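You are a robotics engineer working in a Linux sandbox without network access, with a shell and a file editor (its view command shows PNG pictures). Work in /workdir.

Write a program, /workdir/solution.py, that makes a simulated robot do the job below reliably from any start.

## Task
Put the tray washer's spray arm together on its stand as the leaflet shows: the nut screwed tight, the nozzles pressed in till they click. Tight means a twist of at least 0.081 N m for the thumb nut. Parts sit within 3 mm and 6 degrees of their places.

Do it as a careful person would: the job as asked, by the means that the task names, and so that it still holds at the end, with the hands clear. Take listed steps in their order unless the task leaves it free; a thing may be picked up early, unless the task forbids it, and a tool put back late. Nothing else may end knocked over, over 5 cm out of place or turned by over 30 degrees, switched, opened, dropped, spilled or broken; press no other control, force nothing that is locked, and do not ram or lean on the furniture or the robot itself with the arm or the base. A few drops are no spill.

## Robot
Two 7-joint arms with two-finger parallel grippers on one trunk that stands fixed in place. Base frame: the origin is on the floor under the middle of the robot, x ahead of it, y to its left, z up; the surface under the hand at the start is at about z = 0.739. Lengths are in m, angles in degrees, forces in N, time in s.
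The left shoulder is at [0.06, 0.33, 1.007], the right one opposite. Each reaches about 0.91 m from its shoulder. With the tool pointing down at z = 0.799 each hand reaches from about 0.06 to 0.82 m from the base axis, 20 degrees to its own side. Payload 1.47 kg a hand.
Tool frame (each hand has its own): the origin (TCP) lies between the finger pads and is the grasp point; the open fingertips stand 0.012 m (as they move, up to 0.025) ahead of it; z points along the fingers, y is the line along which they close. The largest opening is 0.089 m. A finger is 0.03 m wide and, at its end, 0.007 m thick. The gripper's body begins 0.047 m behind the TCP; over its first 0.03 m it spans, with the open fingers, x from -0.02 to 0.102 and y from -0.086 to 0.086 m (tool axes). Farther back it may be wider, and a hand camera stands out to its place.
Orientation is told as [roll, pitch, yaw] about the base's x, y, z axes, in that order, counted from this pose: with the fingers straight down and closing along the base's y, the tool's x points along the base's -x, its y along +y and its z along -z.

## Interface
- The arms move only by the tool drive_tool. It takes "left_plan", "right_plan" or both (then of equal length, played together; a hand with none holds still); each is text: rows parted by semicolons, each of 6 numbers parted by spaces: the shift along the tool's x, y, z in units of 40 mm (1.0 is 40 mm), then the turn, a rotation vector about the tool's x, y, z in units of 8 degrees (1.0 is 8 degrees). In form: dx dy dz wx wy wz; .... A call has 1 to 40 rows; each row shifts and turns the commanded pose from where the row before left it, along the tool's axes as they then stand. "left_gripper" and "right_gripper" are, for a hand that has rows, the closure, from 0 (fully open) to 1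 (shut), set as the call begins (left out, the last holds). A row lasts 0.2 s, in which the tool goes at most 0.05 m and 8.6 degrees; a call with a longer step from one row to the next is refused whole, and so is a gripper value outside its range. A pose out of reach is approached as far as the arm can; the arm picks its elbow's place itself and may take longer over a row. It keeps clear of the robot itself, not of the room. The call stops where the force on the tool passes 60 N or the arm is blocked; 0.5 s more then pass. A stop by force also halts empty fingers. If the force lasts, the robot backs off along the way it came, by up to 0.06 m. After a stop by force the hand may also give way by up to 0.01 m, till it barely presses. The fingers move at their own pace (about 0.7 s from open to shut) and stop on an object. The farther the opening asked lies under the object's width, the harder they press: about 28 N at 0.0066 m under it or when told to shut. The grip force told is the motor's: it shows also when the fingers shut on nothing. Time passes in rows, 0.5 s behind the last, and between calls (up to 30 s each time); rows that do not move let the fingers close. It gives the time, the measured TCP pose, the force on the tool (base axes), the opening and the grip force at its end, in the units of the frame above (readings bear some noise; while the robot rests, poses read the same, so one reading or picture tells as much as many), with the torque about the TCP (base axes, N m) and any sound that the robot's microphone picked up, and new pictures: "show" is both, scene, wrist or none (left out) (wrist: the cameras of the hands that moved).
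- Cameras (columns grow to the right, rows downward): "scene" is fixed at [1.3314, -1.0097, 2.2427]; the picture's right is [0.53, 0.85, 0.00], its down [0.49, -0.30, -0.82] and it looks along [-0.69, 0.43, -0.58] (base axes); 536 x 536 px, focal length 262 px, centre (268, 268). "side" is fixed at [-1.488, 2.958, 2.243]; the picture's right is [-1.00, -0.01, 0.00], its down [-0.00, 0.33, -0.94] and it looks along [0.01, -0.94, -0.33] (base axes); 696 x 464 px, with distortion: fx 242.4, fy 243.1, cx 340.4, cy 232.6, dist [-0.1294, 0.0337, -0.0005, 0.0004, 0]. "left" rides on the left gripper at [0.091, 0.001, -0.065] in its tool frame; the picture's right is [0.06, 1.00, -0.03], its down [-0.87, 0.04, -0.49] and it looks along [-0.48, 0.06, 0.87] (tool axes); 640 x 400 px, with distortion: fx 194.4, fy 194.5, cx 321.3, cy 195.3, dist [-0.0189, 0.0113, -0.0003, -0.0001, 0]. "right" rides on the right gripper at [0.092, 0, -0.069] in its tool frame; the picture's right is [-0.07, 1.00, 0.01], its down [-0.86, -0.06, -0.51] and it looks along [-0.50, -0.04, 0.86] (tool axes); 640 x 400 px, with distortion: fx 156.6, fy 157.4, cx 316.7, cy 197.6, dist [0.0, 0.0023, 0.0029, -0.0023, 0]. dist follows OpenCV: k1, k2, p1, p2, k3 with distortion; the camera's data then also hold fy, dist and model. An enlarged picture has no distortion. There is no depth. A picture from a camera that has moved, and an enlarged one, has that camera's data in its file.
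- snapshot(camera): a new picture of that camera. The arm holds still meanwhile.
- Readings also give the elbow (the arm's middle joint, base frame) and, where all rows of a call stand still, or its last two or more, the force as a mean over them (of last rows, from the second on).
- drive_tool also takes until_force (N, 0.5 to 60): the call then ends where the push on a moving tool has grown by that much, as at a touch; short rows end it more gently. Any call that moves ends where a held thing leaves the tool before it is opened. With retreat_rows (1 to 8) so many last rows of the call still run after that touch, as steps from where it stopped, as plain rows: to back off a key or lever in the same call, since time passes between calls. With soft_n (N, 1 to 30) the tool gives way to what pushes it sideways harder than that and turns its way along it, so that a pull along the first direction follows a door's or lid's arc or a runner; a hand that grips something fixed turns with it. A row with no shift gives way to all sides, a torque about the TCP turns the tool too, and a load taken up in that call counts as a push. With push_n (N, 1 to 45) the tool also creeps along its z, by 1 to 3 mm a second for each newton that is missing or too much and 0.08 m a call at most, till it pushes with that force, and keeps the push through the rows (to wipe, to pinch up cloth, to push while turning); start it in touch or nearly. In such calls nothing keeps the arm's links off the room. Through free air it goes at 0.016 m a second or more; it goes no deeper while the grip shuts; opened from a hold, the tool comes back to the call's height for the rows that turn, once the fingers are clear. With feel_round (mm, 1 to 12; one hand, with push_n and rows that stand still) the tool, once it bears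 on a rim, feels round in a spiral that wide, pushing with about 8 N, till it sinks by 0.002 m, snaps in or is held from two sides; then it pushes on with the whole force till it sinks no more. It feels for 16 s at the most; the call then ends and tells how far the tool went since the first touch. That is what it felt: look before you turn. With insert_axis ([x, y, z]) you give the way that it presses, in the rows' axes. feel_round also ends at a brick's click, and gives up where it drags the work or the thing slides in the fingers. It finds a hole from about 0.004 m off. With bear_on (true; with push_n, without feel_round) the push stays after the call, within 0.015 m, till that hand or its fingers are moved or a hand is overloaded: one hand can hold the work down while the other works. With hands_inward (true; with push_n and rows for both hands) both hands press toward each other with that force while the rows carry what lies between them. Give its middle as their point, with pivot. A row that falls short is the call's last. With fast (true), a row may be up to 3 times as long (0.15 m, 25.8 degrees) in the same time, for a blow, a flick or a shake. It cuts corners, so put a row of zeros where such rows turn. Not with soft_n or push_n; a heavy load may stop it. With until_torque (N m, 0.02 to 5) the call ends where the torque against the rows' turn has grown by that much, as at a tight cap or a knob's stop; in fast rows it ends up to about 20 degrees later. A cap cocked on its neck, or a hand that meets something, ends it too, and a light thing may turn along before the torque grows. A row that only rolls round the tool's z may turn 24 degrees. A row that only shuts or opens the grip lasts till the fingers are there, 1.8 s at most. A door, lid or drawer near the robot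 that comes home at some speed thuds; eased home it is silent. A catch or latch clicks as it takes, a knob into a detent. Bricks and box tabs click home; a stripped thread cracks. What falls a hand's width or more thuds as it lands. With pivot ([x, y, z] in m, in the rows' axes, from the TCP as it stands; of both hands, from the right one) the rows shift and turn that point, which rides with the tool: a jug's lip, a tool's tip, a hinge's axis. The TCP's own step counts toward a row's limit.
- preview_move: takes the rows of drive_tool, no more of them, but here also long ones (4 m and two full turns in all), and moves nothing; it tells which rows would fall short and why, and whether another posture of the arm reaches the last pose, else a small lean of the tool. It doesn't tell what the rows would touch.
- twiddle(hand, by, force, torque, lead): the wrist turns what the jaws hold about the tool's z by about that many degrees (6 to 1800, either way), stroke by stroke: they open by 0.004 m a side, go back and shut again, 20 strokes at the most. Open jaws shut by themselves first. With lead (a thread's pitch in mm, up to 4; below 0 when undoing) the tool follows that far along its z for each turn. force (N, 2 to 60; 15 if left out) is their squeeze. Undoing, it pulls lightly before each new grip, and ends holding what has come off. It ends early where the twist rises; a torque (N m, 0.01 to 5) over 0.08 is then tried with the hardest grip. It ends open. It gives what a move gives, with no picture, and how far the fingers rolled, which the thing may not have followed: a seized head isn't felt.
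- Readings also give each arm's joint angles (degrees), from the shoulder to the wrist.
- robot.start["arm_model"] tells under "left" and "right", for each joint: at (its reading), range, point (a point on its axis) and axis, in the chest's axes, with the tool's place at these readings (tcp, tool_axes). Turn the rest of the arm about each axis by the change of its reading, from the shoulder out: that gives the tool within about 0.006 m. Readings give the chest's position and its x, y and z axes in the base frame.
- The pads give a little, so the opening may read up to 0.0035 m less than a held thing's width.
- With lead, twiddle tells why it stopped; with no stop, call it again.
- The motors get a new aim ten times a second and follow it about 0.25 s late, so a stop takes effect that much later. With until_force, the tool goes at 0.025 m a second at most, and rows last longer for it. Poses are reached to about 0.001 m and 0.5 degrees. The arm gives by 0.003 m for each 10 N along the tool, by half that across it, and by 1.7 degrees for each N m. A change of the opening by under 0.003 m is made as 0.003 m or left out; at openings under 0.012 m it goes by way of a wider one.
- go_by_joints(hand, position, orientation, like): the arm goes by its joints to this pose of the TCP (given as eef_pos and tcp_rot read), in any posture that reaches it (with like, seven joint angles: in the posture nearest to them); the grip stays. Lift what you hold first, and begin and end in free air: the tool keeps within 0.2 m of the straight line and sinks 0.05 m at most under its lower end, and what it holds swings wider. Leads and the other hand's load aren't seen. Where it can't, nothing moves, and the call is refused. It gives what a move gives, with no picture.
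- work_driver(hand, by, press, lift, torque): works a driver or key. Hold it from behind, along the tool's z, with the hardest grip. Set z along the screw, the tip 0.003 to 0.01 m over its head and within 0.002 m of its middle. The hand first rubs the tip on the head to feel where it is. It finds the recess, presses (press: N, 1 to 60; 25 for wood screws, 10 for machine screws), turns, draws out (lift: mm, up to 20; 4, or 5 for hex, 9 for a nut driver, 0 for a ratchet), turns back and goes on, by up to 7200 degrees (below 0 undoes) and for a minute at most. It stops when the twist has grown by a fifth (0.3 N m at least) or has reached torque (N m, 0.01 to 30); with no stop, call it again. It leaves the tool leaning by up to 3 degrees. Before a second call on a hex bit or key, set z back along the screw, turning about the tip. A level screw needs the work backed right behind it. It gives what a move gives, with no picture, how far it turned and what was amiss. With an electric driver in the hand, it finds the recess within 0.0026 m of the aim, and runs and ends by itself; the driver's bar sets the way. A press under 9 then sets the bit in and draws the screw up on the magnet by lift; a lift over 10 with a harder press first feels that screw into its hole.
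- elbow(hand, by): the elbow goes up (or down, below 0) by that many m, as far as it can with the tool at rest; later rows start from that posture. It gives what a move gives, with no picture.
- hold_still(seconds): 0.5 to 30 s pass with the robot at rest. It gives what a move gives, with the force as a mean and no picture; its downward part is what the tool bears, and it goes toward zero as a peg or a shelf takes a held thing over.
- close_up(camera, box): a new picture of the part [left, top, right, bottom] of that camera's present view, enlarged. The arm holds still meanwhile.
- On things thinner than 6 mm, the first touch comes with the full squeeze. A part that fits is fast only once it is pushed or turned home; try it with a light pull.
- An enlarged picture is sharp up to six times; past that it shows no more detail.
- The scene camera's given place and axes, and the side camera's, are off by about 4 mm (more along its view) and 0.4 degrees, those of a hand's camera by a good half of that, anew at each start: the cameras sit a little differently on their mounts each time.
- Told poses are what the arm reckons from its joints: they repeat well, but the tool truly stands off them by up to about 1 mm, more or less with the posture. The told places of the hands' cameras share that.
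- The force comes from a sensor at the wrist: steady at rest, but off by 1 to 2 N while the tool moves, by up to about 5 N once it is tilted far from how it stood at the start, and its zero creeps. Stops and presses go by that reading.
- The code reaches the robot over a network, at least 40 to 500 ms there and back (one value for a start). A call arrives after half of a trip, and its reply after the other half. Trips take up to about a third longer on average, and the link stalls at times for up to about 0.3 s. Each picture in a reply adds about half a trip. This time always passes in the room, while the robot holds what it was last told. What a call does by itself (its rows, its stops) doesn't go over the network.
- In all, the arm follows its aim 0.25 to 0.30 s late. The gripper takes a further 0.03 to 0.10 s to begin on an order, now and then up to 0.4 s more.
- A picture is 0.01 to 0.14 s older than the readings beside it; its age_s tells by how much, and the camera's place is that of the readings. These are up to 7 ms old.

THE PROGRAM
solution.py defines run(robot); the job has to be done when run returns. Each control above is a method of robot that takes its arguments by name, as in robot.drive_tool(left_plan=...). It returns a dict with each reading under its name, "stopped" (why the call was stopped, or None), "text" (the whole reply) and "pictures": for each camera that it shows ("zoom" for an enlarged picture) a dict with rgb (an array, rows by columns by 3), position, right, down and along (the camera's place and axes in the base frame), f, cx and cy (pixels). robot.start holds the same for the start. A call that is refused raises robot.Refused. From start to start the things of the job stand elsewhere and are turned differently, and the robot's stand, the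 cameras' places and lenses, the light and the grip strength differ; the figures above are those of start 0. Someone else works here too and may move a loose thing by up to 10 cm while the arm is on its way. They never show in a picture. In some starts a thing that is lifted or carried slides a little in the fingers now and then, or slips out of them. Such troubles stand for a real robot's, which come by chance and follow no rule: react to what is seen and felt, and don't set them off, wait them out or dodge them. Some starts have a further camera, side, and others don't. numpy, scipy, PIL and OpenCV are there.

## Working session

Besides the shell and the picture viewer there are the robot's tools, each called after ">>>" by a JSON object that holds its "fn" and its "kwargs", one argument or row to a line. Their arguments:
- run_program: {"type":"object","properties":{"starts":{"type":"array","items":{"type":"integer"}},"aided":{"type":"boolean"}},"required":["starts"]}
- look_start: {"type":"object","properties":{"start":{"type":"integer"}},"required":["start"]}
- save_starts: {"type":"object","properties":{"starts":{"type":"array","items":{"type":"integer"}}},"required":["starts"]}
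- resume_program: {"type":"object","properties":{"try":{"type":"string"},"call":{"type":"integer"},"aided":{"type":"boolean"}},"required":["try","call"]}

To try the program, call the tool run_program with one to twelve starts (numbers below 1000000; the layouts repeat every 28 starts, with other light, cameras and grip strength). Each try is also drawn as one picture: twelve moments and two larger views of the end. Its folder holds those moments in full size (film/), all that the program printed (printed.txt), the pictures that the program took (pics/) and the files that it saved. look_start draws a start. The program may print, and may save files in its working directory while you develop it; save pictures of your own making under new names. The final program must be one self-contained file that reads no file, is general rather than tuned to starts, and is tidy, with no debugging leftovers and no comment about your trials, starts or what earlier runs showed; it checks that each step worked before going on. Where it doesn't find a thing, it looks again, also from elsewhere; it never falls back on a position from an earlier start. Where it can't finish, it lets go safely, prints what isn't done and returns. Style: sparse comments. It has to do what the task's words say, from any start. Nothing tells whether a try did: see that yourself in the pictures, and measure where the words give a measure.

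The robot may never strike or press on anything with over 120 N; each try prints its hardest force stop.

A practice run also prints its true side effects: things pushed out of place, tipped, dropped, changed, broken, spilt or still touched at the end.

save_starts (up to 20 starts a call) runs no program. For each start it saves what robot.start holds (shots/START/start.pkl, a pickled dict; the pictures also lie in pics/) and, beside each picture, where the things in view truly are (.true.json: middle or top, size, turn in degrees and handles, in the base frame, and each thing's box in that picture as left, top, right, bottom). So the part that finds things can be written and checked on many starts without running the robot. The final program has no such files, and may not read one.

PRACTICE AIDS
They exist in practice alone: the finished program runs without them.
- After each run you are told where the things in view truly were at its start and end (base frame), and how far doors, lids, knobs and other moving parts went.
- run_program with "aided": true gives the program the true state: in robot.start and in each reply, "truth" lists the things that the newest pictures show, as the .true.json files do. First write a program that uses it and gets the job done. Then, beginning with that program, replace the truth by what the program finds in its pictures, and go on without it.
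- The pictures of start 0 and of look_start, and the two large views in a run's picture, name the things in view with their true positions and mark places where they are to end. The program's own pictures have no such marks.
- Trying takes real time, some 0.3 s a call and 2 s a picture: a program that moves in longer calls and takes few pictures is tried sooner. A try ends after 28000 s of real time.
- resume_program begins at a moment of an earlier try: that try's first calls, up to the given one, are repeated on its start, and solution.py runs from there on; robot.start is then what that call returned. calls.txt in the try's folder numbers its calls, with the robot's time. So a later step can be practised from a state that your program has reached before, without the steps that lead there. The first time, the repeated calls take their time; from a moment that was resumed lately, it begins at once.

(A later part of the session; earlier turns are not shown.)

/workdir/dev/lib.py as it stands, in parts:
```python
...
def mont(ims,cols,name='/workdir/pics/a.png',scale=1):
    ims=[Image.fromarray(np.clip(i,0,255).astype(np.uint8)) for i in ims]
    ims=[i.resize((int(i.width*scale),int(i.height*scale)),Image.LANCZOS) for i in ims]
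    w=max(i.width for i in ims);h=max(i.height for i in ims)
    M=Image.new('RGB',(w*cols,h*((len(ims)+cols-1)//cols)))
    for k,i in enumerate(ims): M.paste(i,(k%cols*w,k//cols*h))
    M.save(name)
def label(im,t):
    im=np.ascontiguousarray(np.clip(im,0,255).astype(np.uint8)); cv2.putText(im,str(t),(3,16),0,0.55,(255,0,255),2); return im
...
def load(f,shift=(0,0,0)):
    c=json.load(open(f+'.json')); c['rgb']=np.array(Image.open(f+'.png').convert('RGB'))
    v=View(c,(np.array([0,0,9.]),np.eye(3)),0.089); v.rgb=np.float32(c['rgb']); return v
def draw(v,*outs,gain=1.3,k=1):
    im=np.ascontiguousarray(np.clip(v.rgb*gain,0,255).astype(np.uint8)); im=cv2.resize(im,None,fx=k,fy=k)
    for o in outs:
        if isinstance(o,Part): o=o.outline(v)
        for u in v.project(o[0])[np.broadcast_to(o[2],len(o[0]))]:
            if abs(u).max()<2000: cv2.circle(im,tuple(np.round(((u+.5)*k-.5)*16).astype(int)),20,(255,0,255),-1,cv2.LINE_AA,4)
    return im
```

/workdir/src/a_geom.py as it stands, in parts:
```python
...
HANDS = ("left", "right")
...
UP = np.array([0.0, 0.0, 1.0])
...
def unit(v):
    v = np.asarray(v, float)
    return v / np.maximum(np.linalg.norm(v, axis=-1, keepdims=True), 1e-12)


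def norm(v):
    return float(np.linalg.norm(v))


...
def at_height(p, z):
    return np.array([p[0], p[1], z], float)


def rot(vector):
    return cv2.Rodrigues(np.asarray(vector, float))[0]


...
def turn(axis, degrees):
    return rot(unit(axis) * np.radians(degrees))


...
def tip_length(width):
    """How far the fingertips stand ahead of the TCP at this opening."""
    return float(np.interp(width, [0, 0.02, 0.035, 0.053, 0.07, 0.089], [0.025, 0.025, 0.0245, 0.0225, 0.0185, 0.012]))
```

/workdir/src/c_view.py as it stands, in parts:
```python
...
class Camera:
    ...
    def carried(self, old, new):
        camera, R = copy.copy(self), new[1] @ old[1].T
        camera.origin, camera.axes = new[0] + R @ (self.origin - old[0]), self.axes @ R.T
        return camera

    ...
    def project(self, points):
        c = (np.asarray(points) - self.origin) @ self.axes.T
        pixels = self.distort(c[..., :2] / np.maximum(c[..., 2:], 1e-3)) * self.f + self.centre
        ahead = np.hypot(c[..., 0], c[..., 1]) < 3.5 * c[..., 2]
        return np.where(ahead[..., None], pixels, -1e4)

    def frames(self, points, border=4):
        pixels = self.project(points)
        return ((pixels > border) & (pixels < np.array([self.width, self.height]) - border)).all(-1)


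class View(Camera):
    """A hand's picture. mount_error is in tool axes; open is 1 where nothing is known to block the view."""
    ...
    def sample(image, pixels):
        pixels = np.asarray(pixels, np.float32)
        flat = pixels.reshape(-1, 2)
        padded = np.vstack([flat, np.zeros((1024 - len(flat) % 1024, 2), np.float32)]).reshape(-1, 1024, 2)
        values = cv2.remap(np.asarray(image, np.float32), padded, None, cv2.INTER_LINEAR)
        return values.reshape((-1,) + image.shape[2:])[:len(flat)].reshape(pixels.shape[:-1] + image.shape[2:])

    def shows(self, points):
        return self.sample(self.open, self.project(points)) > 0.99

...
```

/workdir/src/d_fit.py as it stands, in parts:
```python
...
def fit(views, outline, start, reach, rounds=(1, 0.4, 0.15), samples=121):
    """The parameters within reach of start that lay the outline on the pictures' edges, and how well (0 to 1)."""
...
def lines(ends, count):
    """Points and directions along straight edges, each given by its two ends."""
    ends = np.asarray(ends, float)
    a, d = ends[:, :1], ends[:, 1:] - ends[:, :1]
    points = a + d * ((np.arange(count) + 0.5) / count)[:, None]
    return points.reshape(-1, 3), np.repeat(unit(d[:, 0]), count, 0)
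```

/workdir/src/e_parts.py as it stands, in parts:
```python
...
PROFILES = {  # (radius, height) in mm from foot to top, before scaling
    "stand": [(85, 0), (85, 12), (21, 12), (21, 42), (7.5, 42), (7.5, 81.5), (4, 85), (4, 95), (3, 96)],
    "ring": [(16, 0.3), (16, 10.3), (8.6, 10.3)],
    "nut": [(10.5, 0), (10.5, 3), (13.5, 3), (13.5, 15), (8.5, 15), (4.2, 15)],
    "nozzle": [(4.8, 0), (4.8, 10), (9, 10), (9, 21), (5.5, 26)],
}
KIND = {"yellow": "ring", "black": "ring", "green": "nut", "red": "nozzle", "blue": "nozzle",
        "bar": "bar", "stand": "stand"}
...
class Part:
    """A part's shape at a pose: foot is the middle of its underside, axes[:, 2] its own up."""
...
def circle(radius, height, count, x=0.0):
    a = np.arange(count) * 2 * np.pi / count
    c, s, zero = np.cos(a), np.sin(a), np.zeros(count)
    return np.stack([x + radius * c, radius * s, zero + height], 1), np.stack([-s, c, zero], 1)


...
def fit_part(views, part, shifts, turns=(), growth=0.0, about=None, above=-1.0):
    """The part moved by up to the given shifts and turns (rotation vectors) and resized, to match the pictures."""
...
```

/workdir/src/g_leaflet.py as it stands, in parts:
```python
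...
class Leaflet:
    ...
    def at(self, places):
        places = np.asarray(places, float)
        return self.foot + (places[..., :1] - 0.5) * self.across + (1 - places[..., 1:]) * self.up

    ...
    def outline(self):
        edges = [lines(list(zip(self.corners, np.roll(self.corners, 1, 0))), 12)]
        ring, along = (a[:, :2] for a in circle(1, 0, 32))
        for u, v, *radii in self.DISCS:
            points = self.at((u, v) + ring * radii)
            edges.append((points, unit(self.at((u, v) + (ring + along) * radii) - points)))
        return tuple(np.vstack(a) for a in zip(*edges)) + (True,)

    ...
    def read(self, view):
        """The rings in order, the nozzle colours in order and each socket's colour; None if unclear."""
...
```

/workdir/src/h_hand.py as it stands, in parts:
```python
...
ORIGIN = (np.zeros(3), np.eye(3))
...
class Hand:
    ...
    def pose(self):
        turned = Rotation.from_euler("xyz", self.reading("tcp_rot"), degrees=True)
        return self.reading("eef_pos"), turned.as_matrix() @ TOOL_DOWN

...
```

```bash
cd /workdir
cat >> dev/lib.py <<'E'
CAL=sorted(glob.glob('/workdir/runs/01[56]*/calib.pkl'))
def calib(f):
    D=pickle.load(open(f,'rb')); out=[]
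    for p in D['pics']:
        v=View(p['pic'],p['pose'],p['opening']); v.rgb=np.float32(p['pic']['rgb']); v.tag=p['tag']; v.hand=p['hand']; v.pic=p['pic']
        if 'truth' in p:
            t=p['truth']; v.part=Part(v.tag,at_height(t['centre'],t['foot_top_z'][0]),D['s'],turn(UP,t['yaw']))
        out.append(v)
    return out
def snap(v,o,rng=5):
    P,Tn,vis=o; px=v.project(P); al=unit(v.project(P+1e-4*Tn)-px); ac=al[:,::-1]*[1,-1]
    t=np.linspace(-rng,rng,8*rng+1); line=px[:,None]+ac[:,None]*t[None,:,None]
    g=np.linalg.norm(sum(v.sample(v.tone,line+ac[:,None]+al[:,None]*k)-v.sample(v.tone,line-ac[:,None]+al[:,None]*k) for k in(-2,0,2)),axis=2)/3
    i=g.argmax(1); ok=vis&v.shows(P)&(g.max(1)>.06)&(i>0)&(i<len(t)-1)&v.frames(P,rng+4)
    return np.where(ok)[0],line[np.arange(len(i)),i][ok],ac[ok]
E
cat > /tmp/t.py <<'E'
exec(open('/workdir/dev/lib.py').read())
from scipy.optimize import least_squares
from scipy.sparse import lil_matrix
ALL=sum((calib(f) for f in CAL),[])
for kind,fixed in (('stand',[0,1,8]),('ring',[2,3]),('nut',[6,9]),('nozzle',[6,9])):
    vs=[v for v in ALL if KIND.get(v.tag)==kind]; ab=9.9 if kind=='nozzle' else -1
    for it in range(3):
        obs=[]
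        for v in vs:
            f,q=fit_part([v],v.part,np.eye(3)*.007,above=ab); obs.append((v,f,snap(v,f.outline(v,ab),6 if it==0 else 4),q))
        P0=np.array(PROFILES[kind],float); n=P0.size
        walls=[i for i in range(len(P0)-1) if P0[i+1,1]<=P0[i,1]]
        def prof(x):
            d=x[:n].copy(); d[fixed[:2]]=0; P=P0+d.reshape(-1,2)
            for i in walls: P[i+1,1]=P[i,1]
            return P
        base=[f.outline(v,ab)[0] for v,f,_,_ in obs]
        cnt=np.cumsum([0]+[36 if r>5 else 18 for r,h in P0])
        def res(x):
            P=prof(x); r=[x[:n]*.3]
            C=np.vstack([circle(a,b,cnt[i+1]-cnt[i])[0] for i,(a,b) in enumerate(P)])
            for j,(v,f,(i,px,ac),q) in enumerate(obs):
                k=i<cnt[-1]
                r.append(((v.project(f.at(C[i[k]])+x[n+3*j:n+3*j+3]*1e-3)-px[k])*ac[k]).sum(1))
            return r
        r0=res(np.zeros(n+3*len(obs))); S=lil_matrix((sum(map(len,r0)),n+3*len(obs))); S[:,:n]=1; a=n
        for j,r in enumerate(r0[1:]): S[a:a+len(r),n+3*j:n+3*j+3]=1; a+=len(r)
        sol=least_squares(lambda x:np.concatenate(res(x)),np.zeros(n+3*len(obs)),loss='cauchy',f_scale=1.0,jac_sparsity=S,max_nfev=25)
        PROFILES[kind]=[tuple(map(float,p)) for p in prof(sol.x).round(2)]
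    print(kind,len(vs),PROFILES[kind],'q',np.percentile([o[3] for o in obs],[0,10,50]).round(2),'hits',[int(sum(((o[2][0]>=a)&(o[2][0]<b)).sum() for o in obs)) for a,b in zip(cnt,cnt[1:])],flush=True)
    sel=obs[::max(1,len(obs)//4)][:4]
    globals().setdefault('ims',[]).extend(draw(v,f.outline(v,ab)) for v,f,_,_ in sel)
mont(ims,4,scale=.62)
E
python3 /tmp/t.py
```

```text
stand 38 [(85.0, 0.0), (85.18, 10.75), (22.28, 10.75), (20.88, 42.2), (7.12, 42.2), (7.96, 79.76), (3.81, 85.01), (2.76, 97.24), (2.76, 97.25)] q [0.54 0.58 0.61] hits [75, 1288, 616, 1255, 660, 969, 368, 668, 668]
ring 22 [(16.1, -0.08), (16.0, 10.3), (8.65, 10.3)] q [0.54 0.57 0.61] hits [359, 792, 699]
nut 14 [(10.49, 0.0), (10.5, 4.24), (13.48, 4.24), (13.5, 14.73), (8.42, 14.73), (3.94, 14.73)] q [0.42 0.43 0.45] hits [0, 0, 196, 428, 503, 220]
nozzle 31 [(4.76, 0.0), (4.8, 9.94), (8.87, 9.94), (9.0, 21.11), (5.64, 26.0)] q [0.56 0.59 0.63] hits [0, 0, 573, 669, 1075]
```

View /workdir/pics/a.png

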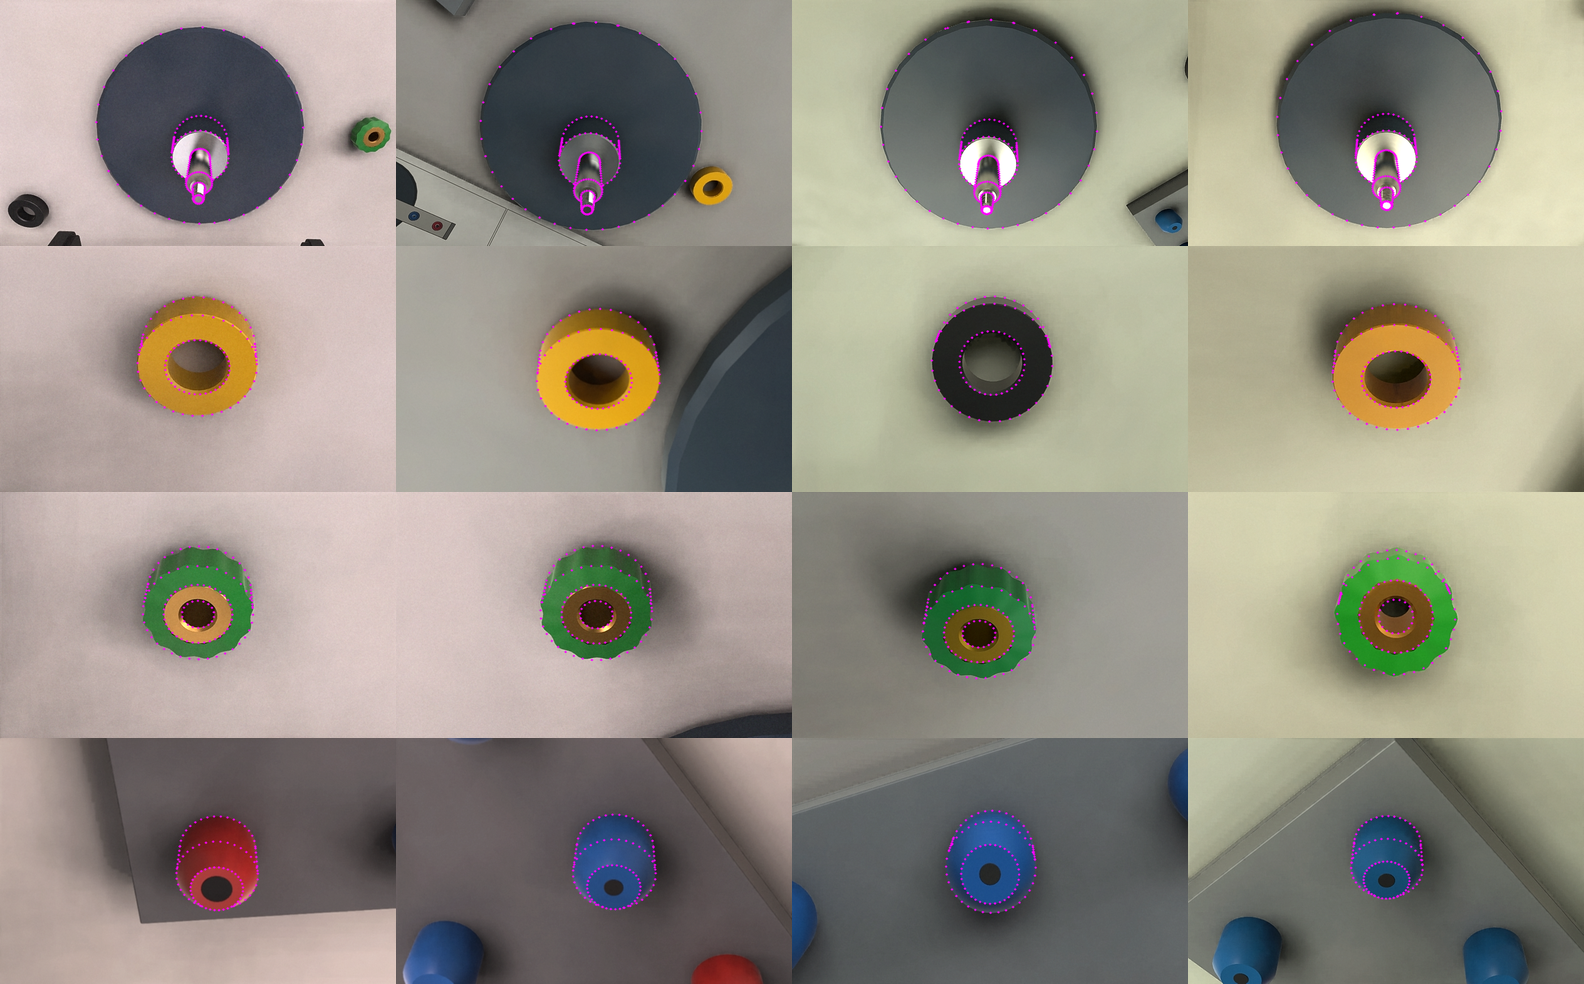

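```bash
cd /workdir && python3 - <<'E'
import re
s=open('/workdir/src/e_parts.py').read()
i=s.index('    "stand": [(85'); j=s.index('}\nKIND')
s=s[:i]+'''    "stand": [(85, 0), (85, 11), (22, 11), (21, 42), (7.4, 42), (7.6, 80.5), (3.8, 85), (3.8, 95.5), (2.8, 96.5)],
    "ring": [(16, 0), (16, 10.3), (8.6, 10.3)],
    "nut": [(10.5, 0), (10.5, 4.2), (13.5, 4.2), (13.5, 14.8), (8.4, 14.8), (4, 14.8)],
    "nozzle": [(4.8, 0), (4.8, 10), (8.9, 10), (9, 21.1), (5.6, 26)],
'''+s[j:]
open('/workdir/src/e_parts.py','w').write(s)
E
cat > /tmp/t.py <<'E'
exec(open('/workdir/dev/lib.py').read())
from scipy.optimize import least_squares
FV=[]
for fn in CAL:
  A=calib(fn)
  for h in HANDS:
    vs=[v for v in A if v.hand==h and v.tag in KIND]; obs=[]; names=sorted({v.tag for v in vs})
    for v in vs:
        ab=9.9 if v.part.kind=='nozzle' else -1
        f,q=fit_part([v],v.part,np.eye(3)*.007,[UP*.03] if v.tag=='bar' else (),above=ab); o=f.outline(v,ab); i,px,ac=snap(v,o,3)
        obs.append((v,(o[0][i]-f.foot),px,ac))
    def cam(v,x):
        c=copy.copy(v); R=v.pose[1]; c.origin=v.origin+R@x[:3]*1e-3; c.axes=v.axes@rot(R@np.radians(x[3:6])).T; return c
    m=8+2*len(names)
    def res(x):
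        r=[x[8:m]*1.0,x[m:]*2.0,x[6:7]*1.0,x[7:8]*5]
        for j,(v,P,px,ac) in enumerate(obs):
            k=8+2*names.index(v.tag); foot=v.part.foot+(np.r_[x[k:k+2],x[6]]+x[m+3*j:m+3*j+3])*1e-3
            e=((cam(v,x).project(foot+P*(1+x[7]/100))-px)*ac).sum(1); r.append(np.arctan(e)*.35)
        return np.concatenate(r)
    x=least_squares(res,np.zeros(m+3*len(obs))).x
    print(fn[14:25],h,len(vs),'shift',x[:3].round(2),'rot',x[3:6].round(2),'z %.2f s %.2f'%(x[6],x[7]),'xy',x[8:m].round(1),'tool sd',x[m:].reshape(-1,3).std(0).round(2))
    for v in A:
        if v.hand==h and v.tag=='fing': c=cam(v,x); c.err=x[:6]; c.raw=v; c.n=len(vs); FV.append(c)
pickle.dump([(c.pic,c.pose,c.opening,c.err,c.n) for c in FV],open('/tmp/fv.pkl','wb'))
def fo(v):
    w=v.opening/2; tip=tip_length(v.opening); E=[]
    for s in(-1,1):
        E+=[[(.015,s*w,tip),(.015,s*(w+.007),tip)],[(.015,s*w,tip),(-.015,s*w,tip)],[(-.015,s*w,tip),(-.015,s*w,tip-.017)],[(.015,s*(w+.007),tip),(.015,s*(w+.007),tip-.017)],[(.015,s*(w+.007),tip-.017),(.015,s*(w+.012),tip-.017)]]
    p,t=lines(E,8); return v.pose[0]+p@v.pose[1].T,t@v.pose[1].T,True
mont([label(draw(v,fo(v),gain=1.8),v.opening) for v in FV[0:3]+FV[12:15]+FV[17:19]],2)
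E
python3 /tmp/t.py
```

```text
015_start1/ left 16 shift [ 1.06  2.07 -4.6 ] rot [ 0.17 -0.39  0.03] z -0.60 s -0.03 xy [-0.2  0.1  0.5  0.2  0.4  0.6 -0.3  0.1] tool sd [0.16 0.13 0.25]
015_start1/ right 10 shift [ 1.23 -2.76 -3.11] rot [0.17 0.29 0.01] z 0.47 s -0.02 xy [-0.2 -0.1  0.1  0.6  0.1  0.4  0.5  0.7] tool sd [0.11 0.06 0.15]
015_start34 left 16 shift [-2.82  3.96  2.99] rot [-0.04  0.21  1.2 ] z 0.95 s -0.26 xy [-0.7 -0.7 -1.4 -1.3 -1.2 -1.2 -1.   0. ] tool sd [0.2  0.22 0.33]
015_start34 right 9 shift [ 1.92 -0.45 -1.11] rot [ 0.02 -0.39  0.23] z -0.45 s -0.13 xy [ 0.4  0.5  0.4 -0. ] tool sd [0.14 0.09 0.12]
015_start46 left 18 shift [-0.91  1.14 -0.14] rot [-0.16  0.01  0.24] z -0.22 s -0.28 xy [-0.3 -0.6 -0.6  0.3 -0.6  0.1 -0.9 -0. ] tool sd [0.1  0.15 0.26]
015_start46 right 15 shift [-3.13 -1.2   4.26] rot [ 0.15 -0.02  0.17] z -1.31 s -0.19 xy [-0.2 -0.7 -0.8 -0.5 -0.7 -0.4 -0.  -0.5] tool sd [0.14 0.18 0.15]
016_start50 left 14 shift [-1.39 -0.49 -1.63] rot [-0.05  0.06  0.39] z 0.23 s -0.19 xy [-0.2 -0.3 -0.1 -0.8 -0.3 -0.5 -0.2 -0.8] tool sd [0.06 0.07 0.26]
016_start50 right 13 shift [ 2.   -0.21 -1.66] rot [ 0.16 -0.25  0.17] z -0.52 s -0.12 xy [-0.1 -0.8  0.3 -0.5  0.5 -0.7 -0.1 -0.6] tool sd [0.11 0.16 0.13]
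```

View /workdir/pics/a.png

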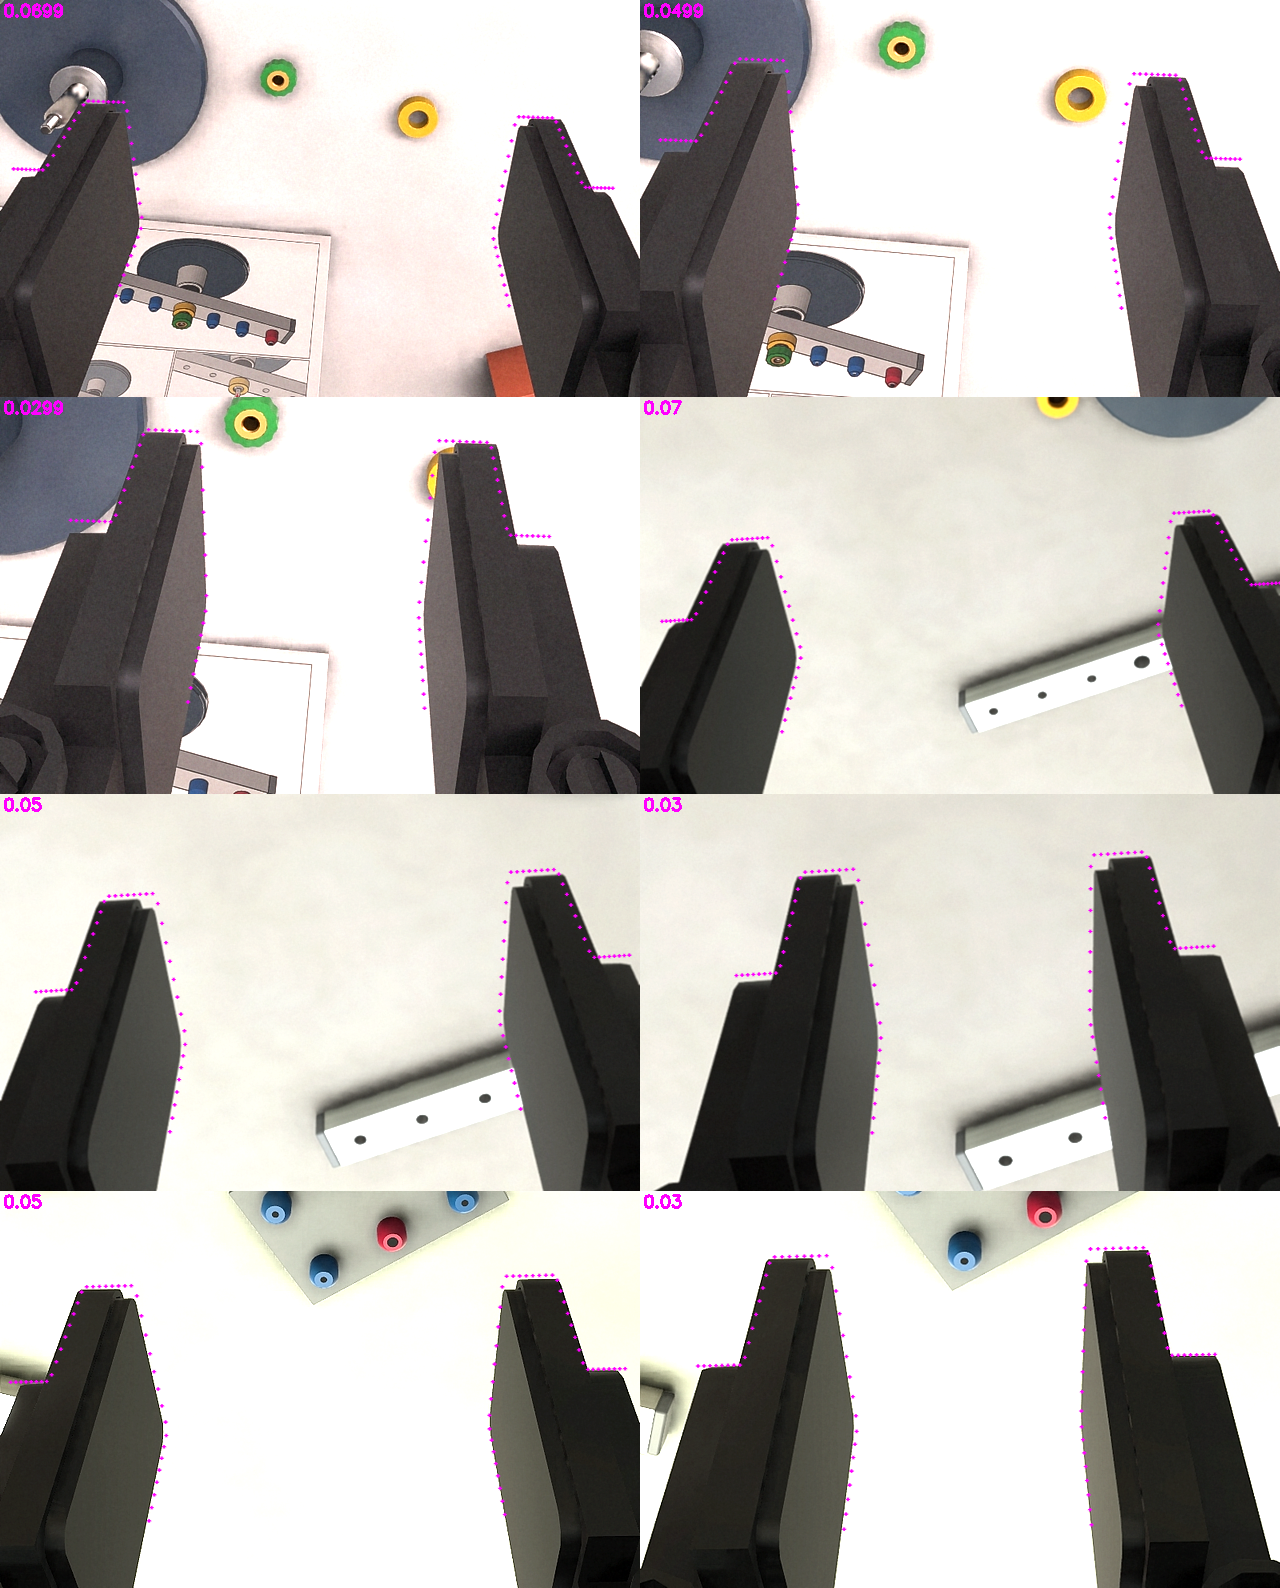

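```bash
cd /workdir && cat > /tmp/t.py <<'E'
exec(open('/workdir/dev/lib.py').read())
from scipy.optimize import least_squares
FV=[]
for pic,pose,op,err,n in pickle.load(open('/tmp/fv.pkl','rb')):
    v=View(pic,pose,op); v.open[:]=1; v=v.carried(pose,ORIGIN); v.err=err; v.rgb=np.float32(pic['rgb']); FV.append(v)
def true(v,d=0):
    c=copy.copy(v); c.origin=v.origin+(v.err[:3]+d)*1e-3; c.axes=v.axes@rot(np.radians(v.err[3:])).T; return c
def fo(op,g):
    w=op*500; tip=tip_length(op)*1e3+np.interp(op,[.03,.05,.07],[g[6],0,g[7]]); a,b,c,d,e,y=g[:6]
    E=np.array([[(15,b+.7,a),(15,b+4,a)],[(15,b,-2),(15,b,-16)],[(15,2.5,c),(15,b-.7,c)],[(12,y,d),(-12,y,d)],[(e,y,-3),(e,y,-22)]])+[0,w,tip]
    return lines(np.vstack([E,E*[1,-1,1]])*1e-3,10)+(True,)
g=np.array([-18,7.3,-.7,-1,-14,0.3,0,0])
for it in range(4):
    obs=[]
    for v in FV:
        c=true(v); x,q=fit([c],lambda x,_:(fo(v.opening,g)[0]+x,)+fo(v.opening,g)[1:],np.zeros(3),[.002]*3); o=fo(v.opening,g); obs.append(snap(c,(o[0]+x,)+o[1:],6 if it<2 else 3))
    def res(x):
        return np.concatenate([x[8:]*4,(x[:8]-[-18,7.3,-.7,-1,-14,0.3,0,0])*.5]+[np.arctan(((true(v,x[8+3*(j//4):11+3*(j//4)]).project(fo(v.opening,x)[0][i])-px)*ac).sum(1)) for j,(v,(i,px,ac)) in enumerate(zip(FV,obs))])
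    s=least_squares(res,np.r_[g,np.zeros(24)]); g=s.x[:8]
print(g.round(2),'rms',np.std(s.fun[32:]).round(2)); print(s.x[8:].reshape(-1,3).round(1).tolist())
for j in range(0,len(FV),4):
    o=''
    for sel in ([0,2],[1]):
        vs=[FV[j+i] for i in sel]
        x,q=fit(vs,lambda x,v:(fo(v.opening,g)[0]-x,)+fo(v.opening,g)[1:],np.zeros(3),[.008]*3,(1,.5,.2,.08))
        v=vs[0]; c=true(v)
        e=[((v.origin+x+(np.array(P)-c.origin)@c.axes.T@v.axes-P)*1e3).round(1) for P in ([0,0,.02],[0,0,.09])]
        o+=f'{q:.2f} {e[0]} {e[1]} | '
    print(o)
E
python3 /tmp/t.py
```

```text
[-18.66   7.29  -1.78  -1.46 -14.85   0.07   0.14   0.06] rms 0.58
[[-1.1, -0.3, 0.3], [0.0, -0.3, -0.4], [-0.1, 0.3, -0.5], [-1.1, -0.0, 0.7], [-0.3, 0.1, -0.9], [-0.7, 0.2, 0.3], [0.1, 0.3, -0.1], [-1.0, 0.2, 0.6]]
0.65 [-1.1 -0.3  0.3] [-0.6 -0.1  0.3] | 0.63 [-1.1 -0.3  0.4] [-0.6 -0.1  0.4] | 
0.78 [ 0.  -0.2 -0.5] [-0.3 -0.  -0.5] | 0.82 [ 0.  -0.2 -0.4] [-0.4 -0.  -0.4] | 
0.76 [ 0.2  0.3 -0.3] [-0.   0.2 -0.3] | 0.78 [ 0.2  0.3 -0.2] [-0.   0.2 -0.3] | 
0.78 [-1.1 -0.   0.8] [-0.6 -0.   0.8] | 0.83 [-1.1 -0.   0.8] [-0.6 -0.   0.8] | 
0.65 [-0.4  0.2 -0.8] [-0.4 -0.  -0.8] | 0.69 [-0.3  0.1 -0.8] [-0.3 -0.1 -0.8] | 
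0.75 [-0.8  0.1  0.4] [-0.8  0.3  0.4] | 0.80 [-0.8  0.2  0.3] [-0.8  0.3  0.4] | 
0.77 [ 0.   0.2 -0.1] [-0.   0.2 -0.1] | 0.78 [ 0.3  0.2 -0.3] [ 0.3  0.2 -0.3] | 
0.73 [-1.2  0.3  0.9] [-0.9  0.5  0.9] | 0.77 [-0.9  0.3  0.6] [-0.6  0.5  0.6] | 
```

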